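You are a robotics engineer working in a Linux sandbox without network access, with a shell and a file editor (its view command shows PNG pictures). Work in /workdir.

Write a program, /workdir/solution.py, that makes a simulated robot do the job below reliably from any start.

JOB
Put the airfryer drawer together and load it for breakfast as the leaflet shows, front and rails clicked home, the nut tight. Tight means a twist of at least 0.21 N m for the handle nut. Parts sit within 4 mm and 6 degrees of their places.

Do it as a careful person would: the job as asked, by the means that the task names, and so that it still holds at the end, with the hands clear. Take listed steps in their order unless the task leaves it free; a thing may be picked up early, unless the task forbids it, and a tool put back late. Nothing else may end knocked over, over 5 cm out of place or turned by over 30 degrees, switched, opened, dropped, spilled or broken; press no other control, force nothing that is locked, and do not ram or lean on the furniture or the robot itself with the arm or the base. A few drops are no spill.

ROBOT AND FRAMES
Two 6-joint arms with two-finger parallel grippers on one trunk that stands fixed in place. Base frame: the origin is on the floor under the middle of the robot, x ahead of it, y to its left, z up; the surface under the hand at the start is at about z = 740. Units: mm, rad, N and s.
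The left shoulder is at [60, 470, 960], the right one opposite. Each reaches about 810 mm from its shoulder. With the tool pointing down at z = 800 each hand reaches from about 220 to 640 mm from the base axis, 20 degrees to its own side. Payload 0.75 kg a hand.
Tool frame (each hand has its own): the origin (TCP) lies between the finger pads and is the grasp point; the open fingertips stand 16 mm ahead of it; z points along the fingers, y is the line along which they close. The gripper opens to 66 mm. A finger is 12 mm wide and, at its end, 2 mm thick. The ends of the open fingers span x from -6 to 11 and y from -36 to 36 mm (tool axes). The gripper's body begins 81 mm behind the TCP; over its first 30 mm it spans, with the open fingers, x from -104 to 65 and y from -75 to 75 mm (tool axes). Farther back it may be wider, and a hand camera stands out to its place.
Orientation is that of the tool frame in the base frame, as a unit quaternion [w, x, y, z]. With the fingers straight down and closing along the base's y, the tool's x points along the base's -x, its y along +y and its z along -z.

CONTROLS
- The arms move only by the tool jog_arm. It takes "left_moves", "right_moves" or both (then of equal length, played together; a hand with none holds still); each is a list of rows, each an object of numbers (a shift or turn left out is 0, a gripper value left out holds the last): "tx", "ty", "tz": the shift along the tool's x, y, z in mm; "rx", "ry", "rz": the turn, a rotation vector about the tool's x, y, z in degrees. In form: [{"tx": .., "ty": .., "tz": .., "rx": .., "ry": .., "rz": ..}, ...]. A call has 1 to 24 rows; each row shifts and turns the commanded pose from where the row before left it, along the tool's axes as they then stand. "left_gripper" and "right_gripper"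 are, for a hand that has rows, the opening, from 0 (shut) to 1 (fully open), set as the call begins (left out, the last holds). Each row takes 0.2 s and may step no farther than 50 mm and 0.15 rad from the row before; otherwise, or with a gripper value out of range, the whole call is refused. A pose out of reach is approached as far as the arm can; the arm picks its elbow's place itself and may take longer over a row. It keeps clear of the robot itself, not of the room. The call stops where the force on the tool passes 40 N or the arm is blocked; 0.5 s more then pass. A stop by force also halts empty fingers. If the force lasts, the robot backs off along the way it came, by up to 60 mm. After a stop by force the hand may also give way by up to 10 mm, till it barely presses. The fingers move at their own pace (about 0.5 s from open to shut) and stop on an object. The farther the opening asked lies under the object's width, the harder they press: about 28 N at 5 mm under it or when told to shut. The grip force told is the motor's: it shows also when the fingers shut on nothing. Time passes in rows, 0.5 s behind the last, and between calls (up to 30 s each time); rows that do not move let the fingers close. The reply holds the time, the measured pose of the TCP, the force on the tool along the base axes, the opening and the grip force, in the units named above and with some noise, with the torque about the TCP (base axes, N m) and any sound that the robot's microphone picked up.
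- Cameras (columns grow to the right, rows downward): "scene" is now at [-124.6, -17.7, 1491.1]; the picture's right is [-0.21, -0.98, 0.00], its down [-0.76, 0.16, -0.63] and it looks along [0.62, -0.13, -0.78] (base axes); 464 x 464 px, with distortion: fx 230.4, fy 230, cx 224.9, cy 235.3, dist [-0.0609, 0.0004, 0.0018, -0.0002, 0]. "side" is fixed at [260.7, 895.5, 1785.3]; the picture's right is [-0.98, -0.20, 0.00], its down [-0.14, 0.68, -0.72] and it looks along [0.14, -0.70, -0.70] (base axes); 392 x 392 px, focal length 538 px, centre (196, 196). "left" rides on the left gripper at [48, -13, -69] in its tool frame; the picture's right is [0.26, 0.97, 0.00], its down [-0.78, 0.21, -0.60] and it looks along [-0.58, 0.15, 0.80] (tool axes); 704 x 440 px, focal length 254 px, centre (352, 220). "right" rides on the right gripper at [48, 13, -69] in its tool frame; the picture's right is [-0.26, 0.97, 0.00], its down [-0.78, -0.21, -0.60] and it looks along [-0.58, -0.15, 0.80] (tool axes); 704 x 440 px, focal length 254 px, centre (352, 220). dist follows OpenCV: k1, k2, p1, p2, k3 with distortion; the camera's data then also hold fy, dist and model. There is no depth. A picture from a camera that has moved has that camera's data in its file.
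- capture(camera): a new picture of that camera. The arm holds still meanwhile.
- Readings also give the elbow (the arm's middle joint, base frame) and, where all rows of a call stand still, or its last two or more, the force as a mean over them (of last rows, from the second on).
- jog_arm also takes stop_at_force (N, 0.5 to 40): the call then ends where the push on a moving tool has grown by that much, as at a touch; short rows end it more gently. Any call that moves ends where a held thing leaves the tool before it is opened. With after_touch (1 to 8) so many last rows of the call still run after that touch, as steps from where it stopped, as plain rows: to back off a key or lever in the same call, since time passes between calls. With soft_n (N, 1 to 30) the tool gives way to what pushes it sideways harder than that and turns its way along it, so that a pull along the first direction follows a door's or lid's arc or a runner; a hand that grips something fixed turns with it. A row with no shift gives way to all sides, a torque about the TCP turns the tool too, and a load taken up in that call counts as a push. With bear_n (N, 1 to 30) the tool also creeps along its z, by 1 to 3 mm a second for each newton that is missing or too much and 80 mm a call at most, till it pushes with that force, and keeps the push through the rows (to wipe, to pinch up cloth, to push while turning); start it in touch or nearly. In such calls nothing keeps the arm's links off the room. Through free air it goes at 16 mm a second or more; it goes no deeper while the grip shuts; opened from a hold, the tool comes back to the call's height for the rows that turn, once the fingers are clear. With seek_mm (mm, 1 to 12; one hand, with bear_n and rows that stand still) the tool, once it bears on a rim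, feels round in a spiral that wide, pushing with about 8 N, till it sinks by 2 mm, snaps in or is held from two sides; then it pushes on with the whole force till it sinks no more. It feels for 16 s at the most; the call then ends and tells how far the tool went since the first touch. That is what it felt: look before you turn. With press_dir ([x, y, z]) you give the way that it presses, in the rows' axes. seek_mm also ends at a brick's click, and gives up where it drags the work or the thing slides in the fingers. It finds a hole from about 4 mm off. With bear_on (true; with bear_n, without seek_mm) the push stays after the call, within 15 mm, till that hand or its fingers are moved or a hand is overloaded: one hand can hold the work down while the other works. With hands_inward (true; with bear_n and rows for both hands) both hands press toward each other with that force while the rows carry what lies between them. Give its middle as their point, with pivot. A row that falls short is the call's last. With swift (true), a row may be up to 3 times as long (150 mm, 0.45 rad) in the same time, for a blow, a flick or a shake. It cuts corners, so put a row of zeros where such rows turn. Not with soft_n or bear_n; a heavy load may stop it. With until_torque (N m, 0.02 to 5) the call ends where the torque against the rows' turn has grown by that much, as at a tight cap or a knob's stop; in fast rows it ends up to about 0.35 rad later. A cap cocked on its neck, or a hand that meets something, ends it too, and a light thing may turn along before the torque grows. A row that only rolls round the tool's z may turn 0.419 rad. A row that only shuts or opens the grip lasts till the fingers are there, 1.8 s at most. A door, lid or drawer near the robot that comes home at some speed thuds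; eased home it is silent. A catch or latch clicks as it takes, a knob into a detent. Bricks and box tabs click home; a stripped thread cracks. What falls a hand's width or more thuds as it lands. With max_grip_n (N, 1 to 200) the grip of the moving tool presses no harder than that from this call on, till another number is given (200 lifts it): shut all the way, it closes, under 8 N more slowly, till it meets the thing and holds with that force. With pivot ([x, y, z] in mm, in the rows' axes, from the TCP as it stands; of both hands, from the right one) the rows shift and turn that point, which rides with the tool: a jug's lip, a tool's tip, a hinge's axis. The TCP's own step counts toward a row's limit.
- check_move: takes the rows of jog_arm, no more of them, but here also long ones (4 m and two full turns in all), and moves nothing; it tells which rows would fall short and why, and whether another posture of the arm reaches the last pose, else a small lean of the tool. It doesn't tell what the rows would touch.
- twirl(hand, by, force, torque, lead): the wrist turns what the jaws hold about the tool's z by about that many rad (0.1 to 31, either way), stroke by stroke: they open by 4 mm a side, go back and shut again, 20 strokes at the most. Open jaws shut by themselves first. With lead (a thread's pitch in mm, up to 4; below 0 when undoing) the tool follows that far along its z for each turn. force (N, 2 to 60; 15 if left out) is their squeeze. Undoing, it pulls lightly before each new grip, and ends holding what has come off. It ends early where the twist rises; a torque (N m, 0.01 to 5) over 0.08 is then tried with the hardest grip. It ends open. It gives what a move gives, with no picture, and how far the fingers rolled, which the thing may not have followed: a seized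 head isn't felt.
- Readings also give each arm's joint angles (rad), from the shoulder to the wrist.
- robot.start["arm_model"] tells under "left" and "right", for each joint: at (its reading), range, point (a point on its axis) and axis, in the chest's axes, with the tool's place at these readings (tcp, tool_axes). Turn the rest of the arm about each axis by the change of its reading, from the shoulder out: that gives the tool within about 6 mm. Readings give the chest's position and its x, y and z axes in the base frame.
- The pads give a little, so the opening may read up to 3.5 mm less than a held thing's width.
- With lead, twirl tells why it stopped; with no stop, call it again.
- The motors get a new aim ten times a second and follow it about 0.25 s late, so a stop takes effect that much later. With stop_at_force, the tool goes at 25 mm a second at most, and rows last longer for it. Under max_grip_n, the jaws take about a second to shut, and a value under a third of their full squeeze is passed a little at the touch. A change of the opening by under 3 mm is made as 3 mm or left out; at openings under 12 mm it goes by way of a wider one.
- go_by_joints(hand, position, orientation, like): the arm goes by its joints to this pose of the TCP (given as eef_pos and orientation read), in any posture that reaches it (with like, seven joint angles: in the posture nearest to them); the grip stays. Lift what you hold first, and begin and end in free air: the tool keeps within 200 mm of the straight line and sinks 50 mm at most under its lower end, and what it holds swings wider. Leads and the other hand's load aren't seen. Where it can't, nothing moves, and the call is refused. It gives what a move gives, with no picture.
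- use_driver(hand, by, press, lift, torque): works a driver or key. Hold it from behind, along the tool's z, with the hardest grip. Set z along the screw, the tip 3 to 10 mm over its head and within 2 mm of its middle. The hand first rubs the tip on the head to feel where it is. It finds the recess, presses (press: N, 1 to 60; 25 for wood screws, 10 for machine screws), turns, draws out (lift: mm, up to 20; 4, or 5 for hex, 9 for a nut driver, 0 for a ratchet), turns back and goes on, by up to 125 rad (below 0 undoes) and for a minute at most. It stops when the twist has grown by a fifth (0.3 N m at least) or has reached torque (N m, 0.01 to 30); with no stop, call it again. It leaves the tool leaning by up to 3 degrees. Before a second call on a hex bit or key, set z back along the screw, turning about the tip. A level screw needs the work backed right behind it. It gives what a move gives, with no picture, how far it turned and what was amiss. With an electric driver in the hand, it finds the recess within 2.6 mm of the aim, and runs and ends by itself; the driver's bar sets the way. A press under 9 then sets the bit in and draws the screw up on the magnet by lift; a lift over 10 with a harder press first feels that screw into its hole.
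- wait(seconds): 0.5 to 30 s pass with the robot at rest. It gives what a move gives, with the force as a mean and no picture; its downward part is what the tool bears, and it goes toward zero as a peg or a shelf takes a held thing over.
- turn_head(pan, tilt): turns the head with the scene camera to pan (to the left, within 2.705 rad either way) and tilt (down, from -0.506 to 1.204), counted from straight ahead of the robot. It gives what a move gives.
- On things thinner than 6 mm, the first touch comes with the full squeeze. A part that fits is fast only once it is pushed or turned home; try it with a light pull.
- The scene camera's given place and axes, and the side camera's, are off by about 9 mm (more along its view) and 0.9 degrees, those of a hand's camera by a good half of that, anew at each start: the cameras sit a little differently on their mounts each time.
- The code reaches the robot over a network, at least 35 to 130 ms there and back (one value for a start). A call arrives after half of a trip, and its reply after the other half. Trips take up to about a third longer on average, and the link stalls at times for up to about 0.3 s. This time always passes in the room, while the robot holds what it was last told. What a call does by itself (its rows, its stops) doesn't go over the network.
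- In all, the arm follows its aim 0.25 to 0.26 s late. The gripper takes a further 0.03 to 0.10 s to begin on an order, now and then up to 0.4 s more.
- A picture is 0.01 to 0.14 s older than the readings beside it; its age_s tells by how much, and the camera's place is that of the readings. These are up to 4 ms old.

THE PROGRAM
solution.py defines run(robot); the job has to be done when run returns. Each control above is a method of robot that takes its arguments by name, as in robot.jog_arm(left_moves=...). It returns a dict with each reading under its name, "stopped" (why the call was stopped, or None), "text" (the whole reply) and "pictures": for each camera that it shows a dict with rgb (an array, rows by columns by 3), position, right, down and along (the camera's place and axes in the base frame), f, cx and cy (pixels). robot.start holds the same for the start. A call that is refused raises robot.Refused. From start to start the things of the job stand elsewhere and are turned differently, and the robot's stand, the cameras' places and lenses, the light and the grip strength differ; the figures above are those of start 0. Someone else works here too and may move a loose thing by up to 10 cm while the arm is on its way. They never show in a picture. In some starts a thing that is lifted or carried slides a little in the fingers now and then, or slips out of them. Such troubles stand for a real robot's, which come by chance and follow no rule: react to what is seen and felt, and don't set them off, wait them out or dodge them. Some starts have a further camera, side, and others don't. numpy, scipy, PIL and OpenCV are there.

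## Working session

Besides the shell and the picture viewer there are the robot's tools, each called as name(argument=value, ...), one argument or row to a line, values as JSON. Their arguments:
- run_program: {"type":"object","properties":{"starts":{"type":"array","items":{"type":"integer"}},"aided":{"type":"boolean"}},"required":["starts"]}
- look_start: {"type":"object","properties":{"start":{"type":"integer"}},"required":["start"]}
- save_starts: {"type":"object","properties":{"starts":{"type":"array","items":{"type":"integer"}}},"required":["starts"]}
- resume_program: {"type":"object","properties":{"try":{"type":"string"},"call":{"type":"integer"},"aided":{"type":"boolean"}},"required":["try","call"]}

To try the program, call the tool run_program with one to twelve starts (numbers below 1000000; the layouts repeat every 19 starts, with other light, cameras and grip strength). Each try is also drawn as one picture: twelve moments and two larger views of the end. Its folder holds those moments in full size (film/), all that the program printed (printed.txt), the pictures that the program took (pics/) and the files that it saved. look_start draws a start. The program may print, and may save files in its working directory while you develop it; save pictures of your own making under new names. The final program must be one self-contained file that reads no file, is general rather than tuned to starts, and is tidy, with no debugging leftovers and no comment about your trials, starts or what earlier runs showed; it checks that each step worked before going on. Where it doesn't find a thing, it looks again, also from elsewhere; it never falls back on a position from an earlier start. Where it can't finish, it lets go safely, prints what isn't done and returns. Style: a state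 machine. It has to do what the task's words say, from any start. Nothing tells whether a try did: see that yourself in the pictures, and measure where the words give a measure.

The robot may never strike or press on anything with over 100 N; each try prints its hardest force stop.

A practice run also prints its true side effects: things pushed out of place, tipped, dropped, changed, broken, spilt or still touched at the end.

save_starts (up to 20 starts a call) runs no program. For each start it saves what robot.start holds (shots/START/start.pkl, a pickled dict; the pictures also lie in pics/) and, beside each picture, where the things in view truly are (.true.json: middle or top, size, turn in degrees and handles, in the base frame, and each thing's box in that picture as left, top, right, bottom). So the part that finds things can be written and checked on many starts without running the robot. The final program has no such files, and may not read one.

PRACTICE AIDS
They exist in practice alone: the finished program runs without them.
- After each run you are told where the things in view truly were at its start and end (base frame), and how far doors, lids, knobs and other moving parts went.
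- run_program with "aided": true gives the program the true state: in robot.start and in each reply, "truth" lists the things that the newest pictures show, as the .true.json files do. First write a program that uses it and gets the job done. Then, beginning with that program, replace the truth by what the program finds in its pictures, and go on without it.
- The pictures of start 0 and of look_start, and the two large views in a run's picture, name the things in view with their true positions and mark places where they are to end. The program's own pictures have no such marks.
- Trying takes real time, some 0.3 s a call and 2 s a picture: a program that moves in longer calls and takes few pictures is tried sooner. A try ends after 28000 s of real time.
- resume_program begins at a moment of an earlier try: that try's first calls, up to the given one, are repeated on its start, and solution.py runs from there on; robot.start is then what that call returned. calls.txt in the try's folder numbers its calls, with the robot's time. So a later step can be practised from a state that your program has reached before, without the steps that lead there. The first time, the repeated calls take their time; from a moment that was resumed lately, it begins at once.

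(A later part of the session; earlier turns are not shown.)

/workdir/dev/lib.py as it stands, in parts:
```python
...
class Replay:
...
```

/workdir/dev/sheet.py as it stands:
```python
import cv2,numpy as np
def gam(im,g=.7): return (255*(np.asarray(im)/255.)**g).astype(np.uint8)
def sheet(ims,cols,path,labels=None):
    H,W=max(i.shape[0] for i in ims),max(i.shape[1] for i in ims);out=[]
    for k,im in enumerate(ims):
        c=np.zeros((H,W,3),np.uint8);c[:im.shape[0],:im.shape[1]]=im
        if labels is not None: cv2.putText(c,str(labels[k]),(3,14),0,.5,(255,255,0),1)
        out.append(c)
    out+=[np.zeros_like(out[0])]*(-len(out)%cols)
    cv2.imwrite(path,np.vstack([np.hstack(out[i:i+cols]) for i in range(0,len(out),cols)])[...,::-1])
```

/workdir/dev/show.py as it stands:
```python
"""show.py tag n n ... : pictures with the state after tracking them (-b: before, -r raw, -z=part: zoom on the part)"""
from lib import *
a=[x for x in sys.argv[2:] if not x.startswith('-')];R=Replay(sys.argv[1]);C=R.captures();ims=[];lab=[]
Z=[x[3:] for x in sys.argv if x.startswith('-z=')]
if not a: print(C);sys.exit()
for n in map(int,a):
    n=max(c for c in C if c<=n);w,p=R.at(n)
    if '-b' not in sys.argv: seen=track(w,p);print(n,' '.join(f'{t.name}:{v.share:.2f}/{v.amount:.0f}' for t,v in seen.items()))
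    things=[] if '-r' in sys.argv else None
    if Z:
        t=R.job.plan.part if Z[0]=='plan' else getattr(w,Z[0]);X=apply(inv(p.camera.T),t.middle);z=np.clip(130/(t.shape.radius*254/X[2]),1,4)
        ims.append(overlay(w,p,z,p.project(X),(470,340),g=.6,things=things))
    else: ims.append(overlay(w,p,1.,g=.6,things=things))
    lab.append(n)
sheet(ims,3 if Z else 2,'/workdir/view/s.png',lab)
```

```bash
cd /workdir/dev; export OMP_NUM_THREADS=1 OPENBLAS_NUM_THREADS=1 PYTHONPATH=.:$PYTHONPATH; cat > tmp.py <<'E'
from lib import *
R=Replay('072_start533')
for n,c,a,r,S in R.log:
    if 200<=n<=221:
        t={x['name'][-6:]:(x['centre'],x['yaw'],x['tilt']) for x in r.get('truth',[]) if x['name'] in('fryer pan','drawer front')}
        print(n,c,{k:(round(v,2) if isinstance(v,float) else v if not isinstance(v,list) else len(v)) for k,v in a.items()}, *([np.round(r['right_eef_pos']), r['right_grip_width'], np.round(r['right_wrist_force'])] if 'right_eef_pos' in r else []), t)
E
python3 tmp.py | cut -c1-330; python3 show.py 072_start533 -r 204 205 208 209 216 219
```

```text
200 capture {'camera': 'right'} {'er pan': ([452.0, -31.0, 789.0], -58.0, 0), ' front': ([510.0, -125.0, 801.0], -58.0, 0)}
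201 capture {'camera': 'left'} {'er pan': ([452.0, -31.0, 789.0], -58.0, 0), ' front': ([510.0, -125.0, 801.0], -58.0, 0)}
202 jog_arm {'right_moves': 16, 'bear_n': 16.0, 'press_dir': 3} [ 505. -108.  842.] 19.5 [-2. -1. 17.] {'er pan': ([452.0, -31.0, 789.0], -58.0, 0), ' front': ([510.0, -125.0, 800.0], -58.0, 0)}
203 go_by_joints {'hand': 'right', 'position': 3, 'orientation': 4, 'like': 7} [ 504. -109.  842.] 19.5 [-13. -10.  -5.] {'er pan': ([452.0, -32.0, 790.0], -58.0, 0), ' front': ([510.0, -125.0, 800.0], -58.0, 0)}
204 capture {'camera': 'right'} {'er pan': ([452.0, -32.0, 790.0], -58.0, 0), ' front': ([510.0, -125.0, 800.0], -58.0, 0)}
205 capture {'camera': 'left'} {'er pan': ([452.0, -32.0, 790.0], -58.0, 0), ' front': ([510.0, -125.0, 800.0], -58.0, 0)}
206 jog_arm {'right_moves': 1, 'right_gripper': 0.39, 'max_grip_n': 200.0} [ 506. -111.  842.] 25.3 [-2. -1. -3.] {'er pan': ([452.0, -31.0, 789.0], -58.0, 0), ' front': ([510.0, -125.0, 800.0], -58.0, 0)}
207 jog_arm {'right_moves': 10} [ 495. -122.  883.] 25.3 [ -1.   1. -11.] {'er pan': ([442.0, -45.0, 823.0], -59.0, 5), ' front': ([498.0, -138.0, 843.0], -59.0, 5)}
208 capture {'camera': 'left'} {'er pan': ([442.0, -45.0, 823.0], -59.0, 5), ' front': ([498.0, -138.0, 843.0], -59.0, 5)}
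209 capture {'camera': 'right'} {'er pan': ([442.0, -45.0, 823.0], -59.0, 5), ' front': ([498.0, -138.0, 843.0], -59.0, 5)}
210 capture {'camera': 'right'} {'er pan': ([443.0, -45.0, 823.0], -59.0, 5), ' front': ([498.0, -138.0, 843.0], -59.0, 5)}
211 jog_arm {'right_moves': 9} [ 488. -132.  926.] 25.3 [ -0.   0. -12.] {'er pan': ([434.0, -55.0, 865.0], -59.0, 6), ' front': ([490.0, -148.0, 886.0], -59.0, 6)}
212 jog_arm {'left_moves': 24} [ 489. -132.  928.] 25.3 [  0.   0. -11.] {'er pan': ([435.0, -55.0, 866.0], -59.0, 6), ' front': ([491.0, -147.0, 887.0], -59.0, 6)}
213 jog_arm {'left_moves': 4} [ 489. -132.  928.] 25.3 [  1.   1. -12.] {'er pan': ([435.0, -55.0, 866.0], -59.0, 6), ' front': ([491.0, -147.0, 888.0], -59.0, 6)}
214 jog_arm {'right_moves': 1, 'right_gripper': 1.0, 'max_grip_n': 200.0} [ 489. -131.  929.] 28.5 [  2.   1. -11.] {'er pan': ([435.0, -53.0, 868.0], -59.0, 6), ' front': ([491.0, -146.0, 888.0], -59.0, 6)}
215 jog_arm {'right_moves': 24} [ 499. -150. 1011.] 28.5 [11.  7. -7.] {'er pan': ([600.0, -155.0, 967.0], 165.0, 24), ' front': ([493.0, -130.0, 976.0], 165.0, 24)}
216 capture {'camera': 'right'} {'er pan': ([600.0, -155.0, 967.0], 165.0, 24), ' front': ([493.0, -130.0, 976.0], 165.0, 24)}
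217 jog_arm {'right_moves': 1, 'right_gripper': 1.0, 'max_grip_n': 200.0} [ 499. -150. 1011.] 28.5 [10.  7. -7.] {'er pan': ([600.0, -155.0, 968.0], 165.0, 24), ' front': ([493.0, -130.0, 977.0], 165.0, 24)}
218 jog_arm {'right_moves': 8} [ 425.  -53. 1065.] 28.5 [ 4.  6. -3.] {'er pan': ([526.0, -56.0, 1023.0], 165.0, 26), ' front': ([419.0, -33.0, 1030.0], 166.0, 26)}
219 capture {'camera': 'right'} {'er pan': ([526.0, -56.0, 1023.0], 165.0, 26), ' front': ([419.0, -33.0, 1030.0], 166.0, 26)}
220 jog_arm {'right_moves': 24} [ 444.  -73. 1037.] 28.5 [-17. -16. -17.] {'er pan': ([546.0, -79.0, 998.0], 166.0, 22), ' front': ([439.0, -57.0, 999.0], 166.0, 22)}
221 jog_arm {'right_moves': 24} [ 462.  -95. 1010.] 28.5 [-15. -14. -15.] {'er pan': ([566.0, -104.0, 973.0], 166.0, 19), ' front': ([458.0, -80.0, 970.0], 166.0, 20)}
204 board:0.80/16 pan:0.59/12 front:0.77/67
205 board:0.84/45 pan:0.78/68 front:0.79/13 plate:0.61/38 nut:0.85/10 teal mould:0.76/16 orange mould:0.82/12 handle:0.64/9 rail:0.73/27
208 board:0.80/51 pan:0.17/71 front:0.38/33 plate:0.61/38 nut:0.85/10 teal mould:0.75/16 orange mould:0.79/12 handle:0.44/23 rail:0.72/27
209 board:0.74/23 pan:0.77/20 front:0.34/74
216 board:0.57/47 pan:0.24/42 front:0.21/55 spit:0.43/15 spit:0.85/10 spit:0.84/11 spit:0.38/13 handle:0.43/29 rail:0.75/45
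219 board:0.48/54 pan:0.15/63 nut:0.10/10 handle:0.48/11 rail:0.50/43
```

View /workdir/view/s.png

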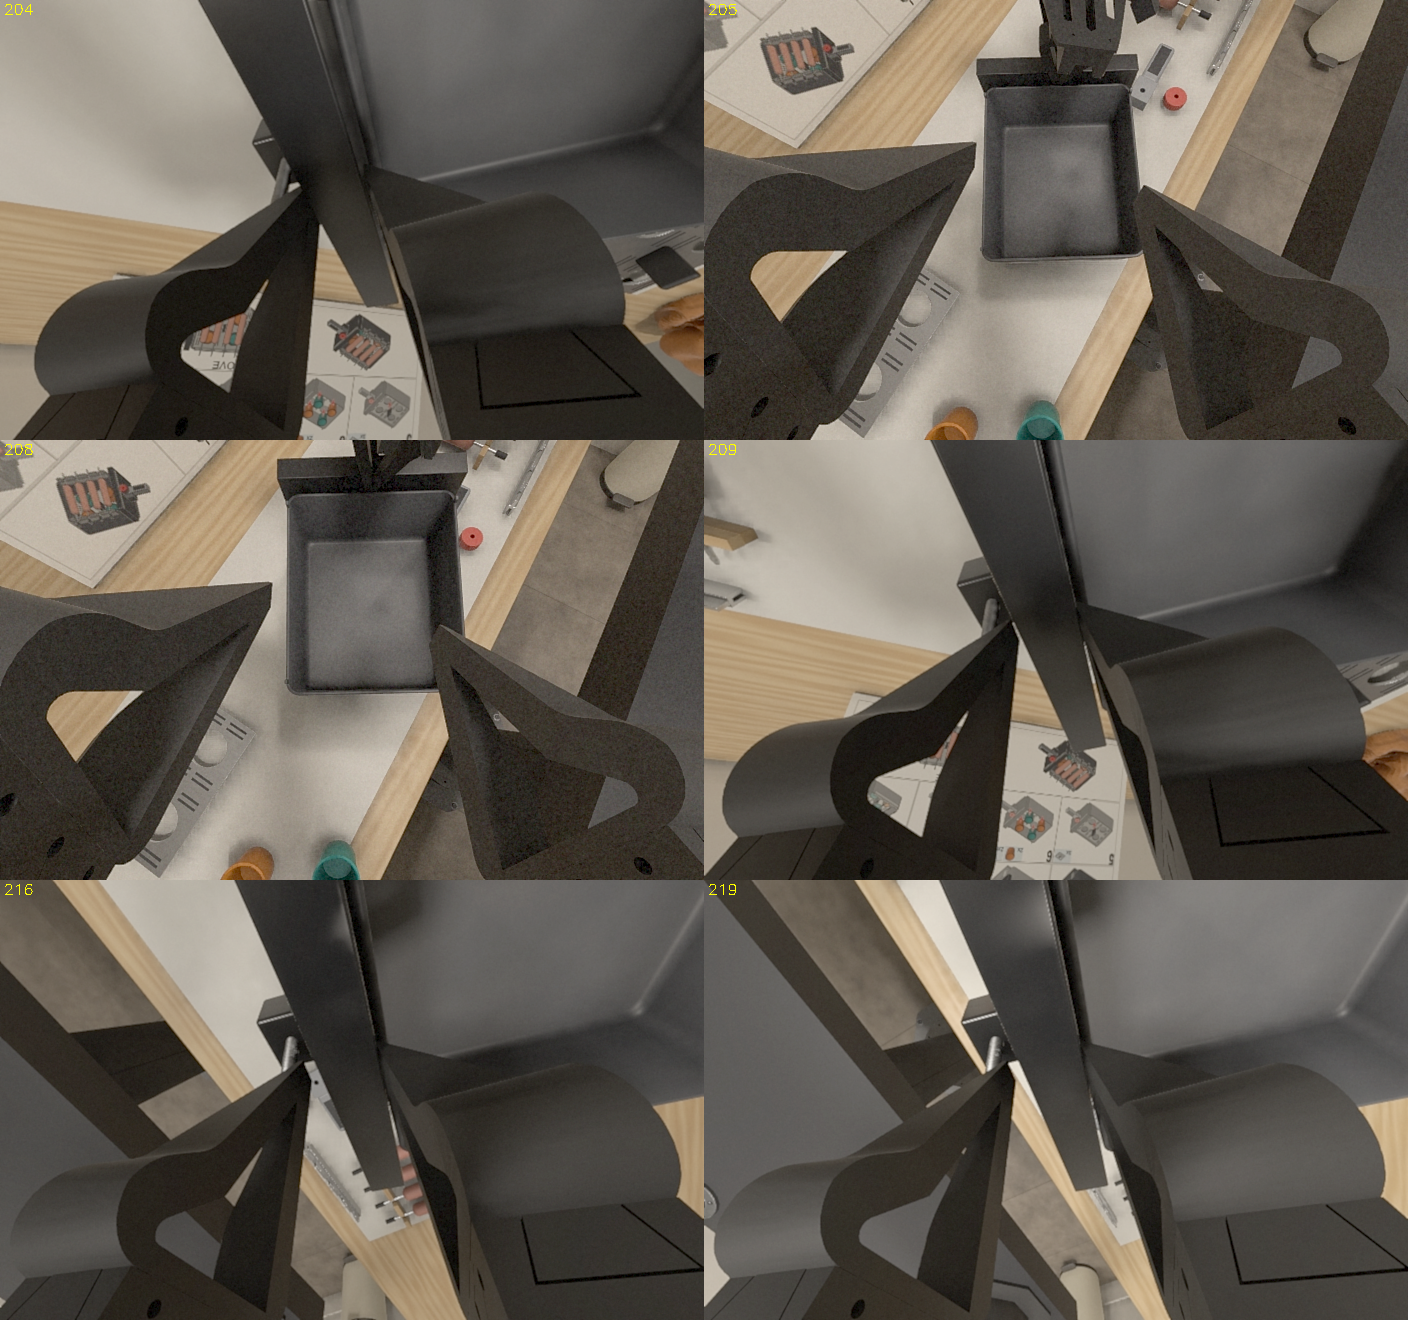

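```bash
cd /workdir; cat src/j_grasp.py; sed -n 1,60p src/c_parts.py; grep -n "FINGER" src/*.py | head
```

```text
# ---------------------------------------------------------------- ways to hold the parts

PAD = np.array([1.5, 0., 10.])


class Grasp:
    """The tool's pose in a part's frame, with the pads on point and closing along across.

    The fingers lean by tilt from the direction toward; they open by spare to take the part, and by slack at the least
    to let it go. Only some grasps serve to put the part into its seat; some have one finger inside the part, and in some
    the fingertips bear on a step of it. Some take the part askew about its x, and it turns straight as they shut.
    Flat faces lie true against the pads, so such a part can lean less between them."""

    def __init__(self, point, across, toward, tilt, width, spare, cost=0., squeeze=200., seats=True, inside=False, bears=False,
                 askew=0., slack=9., leans=1.):
        along = rot(across * tilt * DEG) @ toward
        R = np.c_[np.cross(across, along), across, along]
        self.T, self.point = pose(point - R @ PAD, R), np.array(point, float)
        self.take = pose(self.point) @ pose(R=rx(askew * DEG)) @ pose(-self.point) @ self.T
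        self.width, self.opening, self.squeeze, self.seats = width, min(OPEN, width + spare), squeeze, seats
        self.release, self.inside, self.bears, self.leans = width + slack, inside, bears, leans
        self.cost = cost + (tilt / 40) ** 2 + abs(askew) / 15

    def play(self, shift, turn, lever):
        """The errors of the pose of a part that may have shifted and turned so far between the pads."""
        return hinged(spread(shift, np.multiply(turn, (self.leans, 1, 1))), lever)


def pinches(points, directions, width, spare, toward=(-UP,), most=50, cost=lambda point: 0., **how):
    return [Grasp(point, k * across, way, tilt, width, spare, cost(point), **how) for point in points for across in directions
            for way in toward for k in (1, -1) for tilt in range(-most, most + 1, 10)]


AROUND = [rz(a * DEG) @ EX for a in range(0, 180, 15)]
HANDLE_END = pinches([(68, 0, 10)], [EY], 24.4, 18, cost=lambda p: 1.5, seats=False)
ROCKS, SHOVES = (pinches([point], [EY, UP], 0., 30, [ry(-10 * DEG) @ EX], 20) for point in ((-9.8, 0, 10), (4, 0, -13)))
GRASPS = {
    'pan': (pinches([(x, k * 78.5, 64) for x in (0, -50, 50) for k in (1, -1)], [EY], 3., 22, cost=lambda p: abs(p[0]) / 80)
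            + pinches([(k * 93.5, y, 64) for y in (0, -40, 40) for k in (1, -1)], [EX], 3., 22, cost=lambda p: abs(p[1]) / 80)),
    'front': (pinches([(0, y, 76) for y in (0, -20, 20)], [EX], 19.6, 14, cost=lambda p: abs(p[1]) / 20, slack=6., leans=.14)
              + pinches([(25, 0, 34)], [EY], 27., 16, [ry(-15 * DEG) @ -EX], seats=False)),
    'handle': [grasp for askew in (0, -18, 18) for grasp in
               pinches([(32, 0, 9), (32, 0, 13)], [EY], 24.4, 16, cost=lambda p: (p[2] - 9) / 6, askew=askew)] + HANDLE_END,
    'nut': pinches([(0, 0, 10)], AROUND, 29.4, 16, most=30),
    'plate': pinches([(0, 0, 39)], [EX], 7.8, 20) + pinches([(0, 0, 39)], [EY], 29.2, 18, cost=lambda p: .3),
    'mould': [grasp for a in range(0, 360, 15) for R in [rz(a * DEG)] for grasp in
              pinches([R @ (21.1, 0, 33)], [R @ ry(6 * DEG) @ EX], 4., 16, [R @ ry(6 * DEG) @ -UP], 30, inside=True)],
    'rail': (pinches([(x, 0, 11) for x in (0, -40, 40)], [EY], 11., 16, cost=lambda p: abs(p[0]) / 25, leans=.3)
             + pinches([(0, 0, 14)], [EY], 11., 9, cost=lambda p: 1., leans=.3)
             + pinches([(0, 0, 24.5)], [EY], 3.8, 14, cost=lambda p: 2.5, bears=True)
             + [grasp for k in (1, -1) for grasp in
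                pinches([(x, k * 2.5, 13) for x in (0, -40, 40)], [UP], 26., 14, [-k * EY], 40, seats=False)]),
    'spit': pinches([(0, y, .5) for y in (0, -20, 20)], [EX], 22., 10, cost=lambda p: abs(p[1]) / 20, squeeze=4.)}


def strain(hand, T):
    """How awkward it is for a hand to be at each of many poses; infinite where it can't."""
    arm = hand.arm
    q = arm.solve(T) - hand.known.x[hand.offset]
    span, trunk = np.maximum(arm.span(q), arm.stretch(T) - 4), np.full(T.shape[:-2], np.inf)
    usable = (span < REACH - 5) & np.all((q > JOINT_LOW + .1) & (q < JOINT_HIGH - .1), -1)
    near = usable & (np.minimum(T[..., 0, 3], T[..., 0, 3] - 170 * T[..., 0, 2]) < 320)
    trunk[near] = arm.trunk_gap(T[near])
    cost = ((np.maximum(0, span - 540) / 50) ** 2 + (np.maximum(0, span - 570) / 12) ** 2 + (np.maximum(0, 30 - trunk) / 12) ** 2
            + (q[..., 3] / 1.5) ** 2 + (q[..., 5] / 2.8) ** 4 + (np.maximum(0, .6 - q[..., 4]) / .3) ** 2)
    return np.where(usable & (trunk > 0), cost + 2 * hand.misgivings(T), np.inf)


def backed(T, way):
    return T @ pose((0, 0, -way))
# ---------------------------------------------------------------- the parts, each with its origin at its foot

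TABLE_TOP, BOARD_TOP = 740., 748.
BOARD_HALF = np.array([450., 165.])
RACK_MIDDLE, RACK_HALF, RACK_RISE = np.array([345., 0.]), np.array([83., 40.]), 4.


def pan_shape():
    s = Shape(4.).outline(np.vstack([round_rectangle(94.9 - k, 79.9 - k, 11.5 - k, z)
                                     for k, z in ((5.5, 0), (1.6, 1.6), (0, 5.5), (0, 77.7))]), tone=-1)
    for k in (1, -1):
        s.block(box(-86.5, 86.5, k * 79.5, k * 77.5, 3, 77.6)).block(box(k * 94.5, k * 92.5, -71.5, 71.5, 3, 77.6))
        s.solid(box(105.5, 109.5, k * 28.2, k * 51.8, 9.8, 35.4))
        for j in (1, -1):
            s.block([(j * x, k * y, z) for x, y in ((94.5, 71.5), (91.5, 76.5), (86.5, 79.5), (86.5, 77.5), (92.5, 71.5))
                     for z in (3, 77.6)])
            s.block(box(j * 81.2, j * 84.6, k * 77, k * 80, 77.6, 83))
    return s.block(box(-92.5, 92.5, -77.5, 77.5, 2, 3)).solid(box(93, 118, -62, 62, 0, 9.8), tone=-1).done()


def front_shape():
    s = Shape(4.).solid(box(-9.8, 9.7, -84.95, 84.95, -.3, 83.9), tone=-1).solid(box(9, 37.5, -13.5, 13.5, 22.5, 44), tone=-1)
    s.solid(lathe((2.7, 44), (2.7, 74.3), x=26.4, n=12), crease=0)
    return s.mark([(10, y, z) for y, z in ((-80, 72), (80, 72), (80, 79), (-80, 79))], (1, 0, 0), tone=1).done()


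def handle_shape():
    shaft = np.vstack([round_rectangle(12.3 - k, 8.9 - k, 4.8 - k, x, n=4)[:, [2, 0, 1]] + [0, 0, 8.9]
                       for x, k in ((19.6, 0), (80.6, 0), (84, 1.5), (85.4, 4.5))])
    s = Shape(3.).solid(box(-14.5, 20.3, -13.9, 13.9, 0, 17.6), tone=-1).solid(shaft, tone=-1, crease=0)
    s.mark(ring(3.7, 17.6, n=12), tone=-1).mark(ring(3.7, 0, n=12), -UP, tone=-1)
    return s.mark(rectangle(30.4, 78.35, -7.95, 7.95, 17.9), tone=-1).done()


def nut_shape():
    s = Shape(3.).solid(lathe((14.95, 4.3), (14.95, 14.8))).block(lathe((7, 0), (7, 4.3), n=12))
    return s.mark(ring(3.25, 14.8, n=12), tone=-1).mark(ring(3.2, 0, n=12), -UP, tone=-1).done()


def plate_shape():
    s = Shape(4.).solid(box(-88.05, 88.05, -73.1, 73.1, 12, 15)).solid(box(-4.1, 4.1, -14.3, 14.3, 15, 49.8), tone=-1)
    for i, j in itertools.product((1, -1), repeat=2):
        s.mark(ring(21.5, 15, 45 * i, 36.1 * j)).block(box(78 * i, 82 * i, 63 * j, 67 * j, 0, 12))
    return s.done()


def mould_shape():
    s = Shape(3.).solid(lathe((19.7, 0), (20.45, 20)), seam=20).solid(lathe((20.45, 20), (23.9, 39.4)), seam=20)
    return s.mark(ring(21., 39.5)).done()


def rail_shape():
    s = Shape(3.).solid(box(-80, 80, -5.3, 5.3, 0, 16))
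    for a, b in zip((None, -60, -20, 20, 60), (-60, -20, 20, 60, None)):
        side = [(-80, 16), (-80, 26)] if a is None else [(a + 3, 16), (a + 3, 21), (a + 7, 26)]
        side += [(80, 16), (80, 26)] if b is None else [(b - 3, 16), (b - 3, 21), (b - 7, 26)]
        s.solid([(x, y, z) for x, z in side for y in (-1.9, 1.9)])
    return s.done()


src/c_parts.py:90:FINGERS = {k: finger_shape(k) for k in (1, -1)}
src/c_parts.py:96:    return [(FINGERS[k], T @ pose((0, k * width / 2, 0))) for k in (1, -1)] + [(WRIST, T)]
src/c_parts.py:100:FINGER_EDGES = np.array([[(6.4, .05, 16), (-3.4, .05, 16), (0, 0, 1)],
src/f_sight.py:159:        for n, (a, b, out) in enumerate(FINGER_EDGES):
```

```bash
cd /workdir; cat src/d_arm.py; cat src/i_move.py
```

```text
# ---------------------------------------------------------------- an arm: kinematics and friction

UPPER_ARM, FOREARM, HAND = np.array([59.55, 0., 300.]), 300., 199.8
UPPER, CROOK, REACH = np.linalg.norm(UPPER_ARM), np.arctan2(UPPER_ARM[0], UPPER_ARM[2]), 598.
JOINT_LOW = np.array([-3., -1.75, .1, -2.6, .12, -3.])
JOINT_HIGH = np.array([3., 1.18, 3.05, 2.6, 2.15, 3.])
STIFFNESS = np.array([43., 265., 227., 10., 37., 10.])
DOWN = np.diag([-1., 1., -1.])
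OPEN = 66.
HAND_POINTS = np.array([(x, y, -90) for x in (-104, -48, 8, 65) for y in (-75, -25, 25, 75) if abs(x + 20) > 60 or abs(y) > 60]
                       + [(x, y, -170) for x in (-50, 50) for y in (-55, 55)] + [(-118, y, -118) for y in (-24, 24)]
                       + [(0, k * y, z) for k in (1, -1) for y, z in ((35, 16), (65, -40))], float)


class Trouble(Exception):
    """A step didn't go as planned."""


class Arm:
    """One arm, in the terms of its own readings. Its moves allow for the sag and the friction of its joints."""

    def __init__(self, rig, side):
        self.rig, self.side = rig, side
        self.sign = 1 if side == 'right' else -1
        self.shoulder = np.array([60., -470. * self.sign, 960.])
        self.q, self.width, self.twist, self.fresh = None, OPEN, 0., False
        self.aim, self.bias, self.in_step = None, np.zeros(6), False

    def chain(self, q):
        """The tool's pose, and the axis of each joint with a point on it."""
        R0 = rz(q[0])
        R1 = R0 @ ry(q[1])
        R2 = R1 @ ry(q[2])
        R3 = R2 @ rz(q[3])
        R4 = R3 @ ry(q[4])
        elbow = self.shoulder + R1 @ UPPER_ARM
        wrist = elbow + R2[:, 2] * FOREARM
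        return (pose(wrist + R4[:, 2] * HAND, R4 @ rz(q[5])),
                np.array([UP, R0[:, 1], R0[:, 1], R2[:, 2], R3[:, 1], R4[:, 2]]),
                np.array([self.shoulder, self.shoulder, elbow, wrist, wrist, wrist]))

    def forward(self, q):
        return self.chain(q)[0]

    def forearm(self, T):
        q = self.solve(T)
        return pose(self.shoulder + rz(q[0]) @ ry(q[1]) @ UPPER_ARM, rz(q[0]) @ ry(q[1] + q[2]))

    def stretch(self, T):
        """How far the wrist is from the shoulder with the tool at T, which may be many poses."""
        return np.linalg.norm(T[..., :3, 3] - T[..., :3, 2] * HAND - self.shoulder, axis=-1)

    def solve(self, T, near=None):
        """The joint angles that put the tool at T; the rolls may pass their limits to stay near the given angles."""
        x, y, z = np.moveaxis(T[..., :3, 3] - T[..., :3, 2] * HAND - self.shoulder, -1, 0)
        bend = np.arccos(np.clip((x * x + y * y + z * z - UPPER ** 2 - FOREARM ** 2) / (2 * UPPER * FOREARM), -1, 1))
        q0, q2 = np.arctan2(y, x), bend + CROOK
        q1 = np.arctan2(np.hypot(x, y), z) - CROOK - np.arctan2(FOREARM * np.sin(bend), UPPER + FOREARM * np.cos(bend))
        c0, s0, c, s = (f(a)[..., None] for a in (q0, q1 + q2) for f in (np.cos, np.sin))
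        out, aside, up = c0 * T[..., 0, :3] + s0 * T[..., 1, :3], c0 * T[..., 1, :3] - s0 * T[..., 0, :3], T[..., 2, :3]
        under, along = c * out - s * up, s * out + c * up
        q = np.stack([q0, q1, q2, np.arctan2(aside[..., 2], under[..., 2]), np.arccos(np.clip(along[..., 2], -1, 1)),
                      np.arctan2(along[..., 1], -along[..., 0])], -1)
        return q if near is None else near + wrap(q - near)

    @staticmethod
    def span(q):
        """How far the wrist is from the shoulder at these joint angles."""
        return np.sqrt(UPPER ** 2 + FOREARM ** 2 + 2 * UPPER * FOREARM * np.cos(np.maximum(q[..., 2] - CROOK, 0)))

    def trunk_gap(self, T):
        """How far the hand keeps from the robot's trunk and the arm's pedestal with the tool at T, which may be many poses."""
        X = HAND_POINTS @ T[..., :3, :3].swapaxes(-1, -2) + T[..., None, :3, 3]
        trunk = np.maximum(X[..., 0] - 185, X[..., 2] - 830)
        pedestal = np.maximum(np.linalg.norm(X[..., :2] - self.shoulder[:2], axis=-1) - 99, X[..., 2] - 940)
        return np.minimum(trunk, pedestal).min(-1)

    def reaches(self, T, q, spare=0.):
        return (max(self.stretch(T) - 4, self.span(q)) < REACH - spare and np.all(q > JOINT_LOW) and np.all(q < JOINT_HIGH)
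                and self.trunk_gap(T) > 3 * spare)

    def read(self, reply):
        self.q = self.solve(pose(reply[self.side + '_eef_pos'], from_quaternion(reply[self.side + '_orientation'])))
        self.width, self.fresh = reply[self.side + '_grip_width'], True
        self.twist = -self.forward(self.q)[:3, 2] @ reply[self.side + '_wrist_torque']

    def slack(self, q):
        """How far each joint's aim lies from it in the middle of its friction, and the half width of that."""
        upper, fore, hand = np.sin(q[1] + .196), np.sin(q[1] + q[2]), np.hypot(*self.forward(q)[:2, 2])
        shoulder, elbow = 21.5 * upper + 6.5 * fore + 3.3 * hand, 9 * fore + 4 * hand
        return (np.array([0, -shoulder, -elbow, 0, -3, 0]) / 1000,
                np.array([4.5, 4.6 + .38 * abs(shoulder), 6, 2.3, 1.2, 4.5]) / 1000)

    def rows_to(self, aims):
        """The rows that take the command through these joint angles."""
        rows, aims = [], aims[::-1]
        while aims:
            step = inv(self.forward(self.aim)) @ self.forward(aims[-1])
            shift, turn = step[:3, 3], rotvec(step[:3, :3])
            n = int(max(np.linalg.norm(shift) / 45, np.linalg.norm(turn) / .14)) + 1
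            if n > 1:
                aims += list(np.linspace(aims[-1], self.aim, n + 1)[1:-1])
            else:
                rows.append(dict(zip(('tx', 'ty', 'tz', 'rx', 'ry', 'rz'), map(float, np.r_[shift, turn / DEG]))))
                self.aim = aims.pop()
        return rows

    def jog(self, rows, **how):
        """Plays rows; tells why they were stopped or fell short, if they did."""
        for k in range(0, len(rows), 24):
            reply = self.rig.call('jog_arm', **{self.side + '_moves': rows[k:k + 24]}, **how)
            if reply['stopped']:
                self.lose_step()
                return reply['stopped']
            if 'out of reach' in reply['text']:
                self.lose_step()
                self.fall_in_step()
                return 'the pose is out of reach'
        return None

    def follow(self, path, settle=False, **how):
        """Goes through the joint angles of path. With settle, the joints end in the middle of their friction."""
        lean, last, aims = np.zeros(6), self.q, []
        for q in path:
            lean = np.clip(lean + (q - last) / .002, -1, 1)
            sag, band = self.slack(q)
            aims.append(q + sag + self.bias + band * lean)
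            last = q
        if settle:
            aims += [aims[-1], aims[-1], aims[-1] - band * lean * [1, 1, 1, 0, 0, 0]]
        start = self.q
        stopped = self.jog(self.rows_to(aims), **how)
        if not stopped:
            moved = np.abs(self.q - start) > .002
            self.bias += np.where(moved, .6, .3) * np.clip(path[-1] - self.q, -.03, .03) * [1, 1, 1, .5, .5, .5]
        return stopped

    def lose_step(self):
        """A stop leaves the command at the measured pose."""
        self.aim, self.in_step = self.q, False

    def fall_in_step(self):
        """Gives the arm an absolute command for the place where it is, which ends any push."""
        bias = self.bias * self.in_step
        aim = self.q + self.slack(self.q)[0] + bias
        T = self.forward(aim)
        like = np.insert(aim * [self.sign, 1, 1, self.sign, 1, self.sign], 2, 0)
        try:
            self.rig.call('go_by_joints', hand=self.side, position=T[:3, 3].tolist(),
                          orientation=to_quaternion(T[:3, :3]), like=like.tolist())
            self.aim, self.bias, self.in_step = aim, bias, True
        except Trouble:
            self.in_step = False

    def give(self, force):
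        """Which way the command has to lie from the tool for it to press with a force, as the joints are soft."""
        T, axes, points = self.chain(self.q)
        levers = np.cross(axes, T[:3, 3] - points)
        return unit(levers.T @ (levers @ force / STIFFNESS))

    def bear(self, force, way, rows, **how):
        """Lets the tool creep along a way until it presses with force while it plays rows, and eases off again."""
        way = self.forward(self.q)[:3, :3].T @ way
        self.rig.call('jog_arm', **{self.side + '_moves': rows}, bear_n=force, press_dir=way.tolist(), **how)
        self.aim = self.q
        self.fall_in_step()

    def grip(self, width, squeeze=200., rows=({'tz': 0},), **how):
        return self.jog(list(rows), **{self.side + '_gripper': float(np.clip(width / OPEN, 0, 1))}, max_grip_n=squeeze, **how)

    def roll(self, width, squeeze, wait, angle, steps, **how):
        """Sets the grip, waits some rows for the fingers, and turns the tool about its own z."""
        self.aim = self.aim + [0, 0, 0, 0, 0, angle]
        return self.grip(width, squeeze, [{'tz': 0}] * wait + [{'rz': float(angle / DEG / steps)}] * steps, **how)


class Rig:
    """The robot: both arms, and whether its microphone has heard a catch take."""

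    def __init__(self, robot):
        self.robot, self.clicked = robot, False
        self.arms = {side: Arm(self, side) for side in ('left', 'right')}
        for arm in self.arms.values():
            arm.read(robot.start)
            arm.aim = arm.q + arm.slack(arm.q)[0]

    def call(self, control, **arguments):
        try:
            reply = getattr(self.robot, control)(**arguments)
        except self.robot.Refused as refusal:
            raise Trouble(f'{control} was refused: {refusal}')
        for arm in self.arms.values():
            if arm.side + '_eef_pos' in reply:
                arm.read(reply)
        self.clicked |= any(sound in str(reply.get('heard')) for sound in ('snap', 'click'))
        return reply
# ---------------------------------------------------------------- moving a hand among the things

def lifted(T, height):
    return pose(height * UP) @ T


def apart(A, B):
    """How far two poses are apart, a turn counting as its way at 100 mm."""
    d = between(A, B)
    return max(np.linalg.norm(d[:3]), 100 * np.linalg.norm(d[3:]))


class Mover:
    """Takes one hand to true poses, and looks through its camera."""

    def __init__(self, world, hand):
        self.world, self.hand, self.arm = world, hand, hand.arm

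    def bodies(self, T):
        """The hand and its load with the tool at T."""
        shift = T @ inv(self.hand.T)
        return self.hand.bodies(T) + [(thing.shape, shift @ thing.T) for thing in self.world.things if thing.rides_on(self.hand)]

    def joints(self, T):
        """The joint angles for T, which is first drawn toward the shoulder if it's too far away."""
        while self.arm.stretch(T) > 596:
            T = pose(2 * unit((self.arm.shoulder - apply(T, (0, 0, -HAND))) * [1, 1, .2])) @ T
        return self.hand.joints_for(T)

    def sampled(self, a, b, step):
        n = int(max(apart(self.arm.forward(a), self.arm.forward(b)) / step, np.abs(b - a).max() * 150 / step)) + 1
        return list(np.linspace(a, b, n + 1)[1:])

    def ascent(self, T, q, height, step):
        """The joint angles from q, at which the tool is at T, straight up to a height."""
        path = [q]
        for rise in np.linspace(0, height - T[2, 3], int((height - T[2, 3]) / step) + 2)[1:] if height > T[2, 3] else ():
            path.append(np.clip(path[-1] + wrap(self.joints(lifted(T, rise)) - path[-1]), JOINT_LOW, JOINT_HIGH))
        return path

    def route(self, goal, step):
        """A free way to the joint angles goal, as low as may be: up, across and down."""
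        world, hand = self.world, self.hand
        obstacles = world.obstacles(but=[hand])
        ends = [hand.T, hand.pose_at(goal)]
        rooms = [world.room(self.bodies(T), obstacles) for T in ends]
        trunk = min(15., self.arm.trunk_gap(np.array(ends)).min() - 4)

        def free(path, growth):
            for q in path[::max(1, int(24 / step))]:
                T = hand.pose_at(q)
                need = min(20., *(room - 2 + max(growth * apart(T, end), apart(T, end) / 4 - 40) for room, end in zip(rooms, ends)))
                if self.arm.trunk_gap(T) < trunk or not world.clear(self.bodies(T), obstacles, need):
                    return False
            return True

        low = min(T[2, 3] for T in ends)
        for height in (0, low + 35, low + 70, low + 110, low + 160, 1080):
            up, down = (self.ascent(T, q, height, step) for T, q in zip(ends, (self.arm.q, goal)))
            across = self.sampled(up[-1], down[-1], step)
            if free(across, .15) and free(up[1:] + down[1:], 0):
                return up[1:] + up[-1:] * (len(up) > 1) + across + down[::-1]
        return None

    def reach_one(self, goals):
        """Goes through free air to the first of some joint angles to which it finds a way, and tells whether there is one."""
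        for goal in itertools.islice(goals, 5):
            path = self.route(goal, 22. if self.hand.held else 36.)
            if path:
                stopped = self.arm.follow(path, settle=True)
                if stopped:
                    raise Trouble(f'the {self.arm.side} hand was stopped on its way: {stopped}')
                return True
        return False

    def line(self, goal, step):
        """The joint angles along a straight line from the tool's pose to goal."""
        start, path = self.hand.T, [self.arm.q]
        n = int(apart(start, goal) / step) + 1
        for k in range(1, n + 1):
            path.append(self.hand.joints_for(blend(start, goal, k / n), path[-1]))
        return path[1:]

    def glide(self, goal, step=10., settle=True, **how):
        """Goes straight to goal; tells why it was stopped, if it was."""
        return self.arm.follow(self.line(goal, step), settle=settle, **how)

    def come_to(self, goal, within=.7, tries=4):
        """Goes to a goal nearby until the readings agree with it, and tells whether it came near. If not, it pushes no longer."""
        bias = self.arm.bias.copy()
        for _ in range(tries):
            if apart(self.hand.T, goal) < within or self.glide(goal, 6.):
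                break
        if apart(self.hand.T, goal) < 5:
            return True
        self.arm.bias = bias
        self.arm.fall_in_step()
        return False

    def go_aside(self):
        """Holds the hand up at its own side, out of the other's way, and tells whether it got there."""
        T = pose((450, -430 * self.arm.sign, 1150), ry(-80 * DEG) @ DOWN)
        there = apart(self.arm.forward(self.arm.q), T) < 40 or self.reach_one([self.arm.solve(T)])
        if not self.arm.in_step:
            self.arm.fall_in_step()
        return there

    def face(self, target, distance, heights=(90, 75, 60), across=None):
        """Turns the camera on target, with the picture's width along the direction across if one is given."""
        world, hand = self.world, self.hand

        def cost(view):
            T, q, (height, _) = view
            wide = T[:3, :3] @ hand.camera.local[:3, 0]
            askew = 0 if across is None else 2 * np.arccos(min(1, abs(wide @ across)))
            return abs(heights[0] - height) / 25 + askew + .4 * abs(q[3]) + .25 * np.abs(q - self.arm.q).sum()

        if self.arm.width < OPEN - 5:
            self.arm.grip(OPEN)
        obstacles = world.obstacles(but=[hand])
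        views = sorted(world.views(hand, target, distance, heights), key=cost)[:40]
        return self.reach_one(q for T, q, _ in views if world.clear(self.bodies(T), obstacles, 20))

    def watch(self, part, base):
        """Puts the camera where it can best tell how a part stands to the one that is to take it, if it can.
        Over the trunk the hand is easily shut in by the other."""
        world, hand, now = self.world, self.hand, self.arm.q
        obstacles, other, options = world.obstacles(but=[hand]), world.other(hand).bodies(), {}
        for distance in (230, 310, 400):
            views = world.views(hand, (part.middle + base.middle) / 2, distance, (28, 42, 58), range(0, 360, 45))
            for T, q, way in sorted(views, key=lambda view: np.abs(view[1] - now).sum() + 2 * abs(view[1][3])):
                if (way in options or q[4] < .3 or abs(q[3]) > 1.9 or not world.clear(hand.bodies(T), obstacles, 25)
                        or least_gap(hand.bodies(T), other, 70, 70) < 70):
                    continue
                self.arm.q = q
                cost = np.log(vagueness(world, hand.camera.picture, part, base)) + .05 * np.abs(q - now).sum()
                options[way] = cost + .5 * hand.misgivings(T) + .5 * (T[0, 3] < 230), q
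                self.arm.q = now
            if len(options) > 5:
                break
        return self.reach_one(q for _, q in sorted(options.values(), key=lambda option: option[0]))


def vagueness(world, picture, part, base):
    """About how far off a picture from its camera's present place would leave the part's foot, sideways of base.
    A dark outline hardly shows before either of them."""
    at = np.c_[np.eye(3), -skew(part.T[:3, 3] - CENTRE)][:2]
    total, eye = 0, picture.camera.T[:3, 3]
    for thing in (part, base):
        about = np.linalg.inv(twist(thing.middle))
        H = about.T @ np.diag(spread(4., 3.) ** -2.) @ about
        edges = world.in_view(picture, thing)
        if len(edges):
            beyond = eye + 3 * (apply(thing.T, edges.point) - eye)
            backed_by = [one.shape.hides(apply(inv(one.T), eye), apply(inv(one.T), beyond), -1.) for one in (part, base)]
            J, weight = Trace(picture, thing, edges).J, edges.weight * np.where((edges.tone < 0) & np.any(backed_by, 0), .1, 1)
            H += J.T @ (J * weight[:, None]) / (1 + weight.sum() / 60)
        total += np.trace(at @ np.linalg.solve(H, at.T))
    return np.sqrt(total)
```

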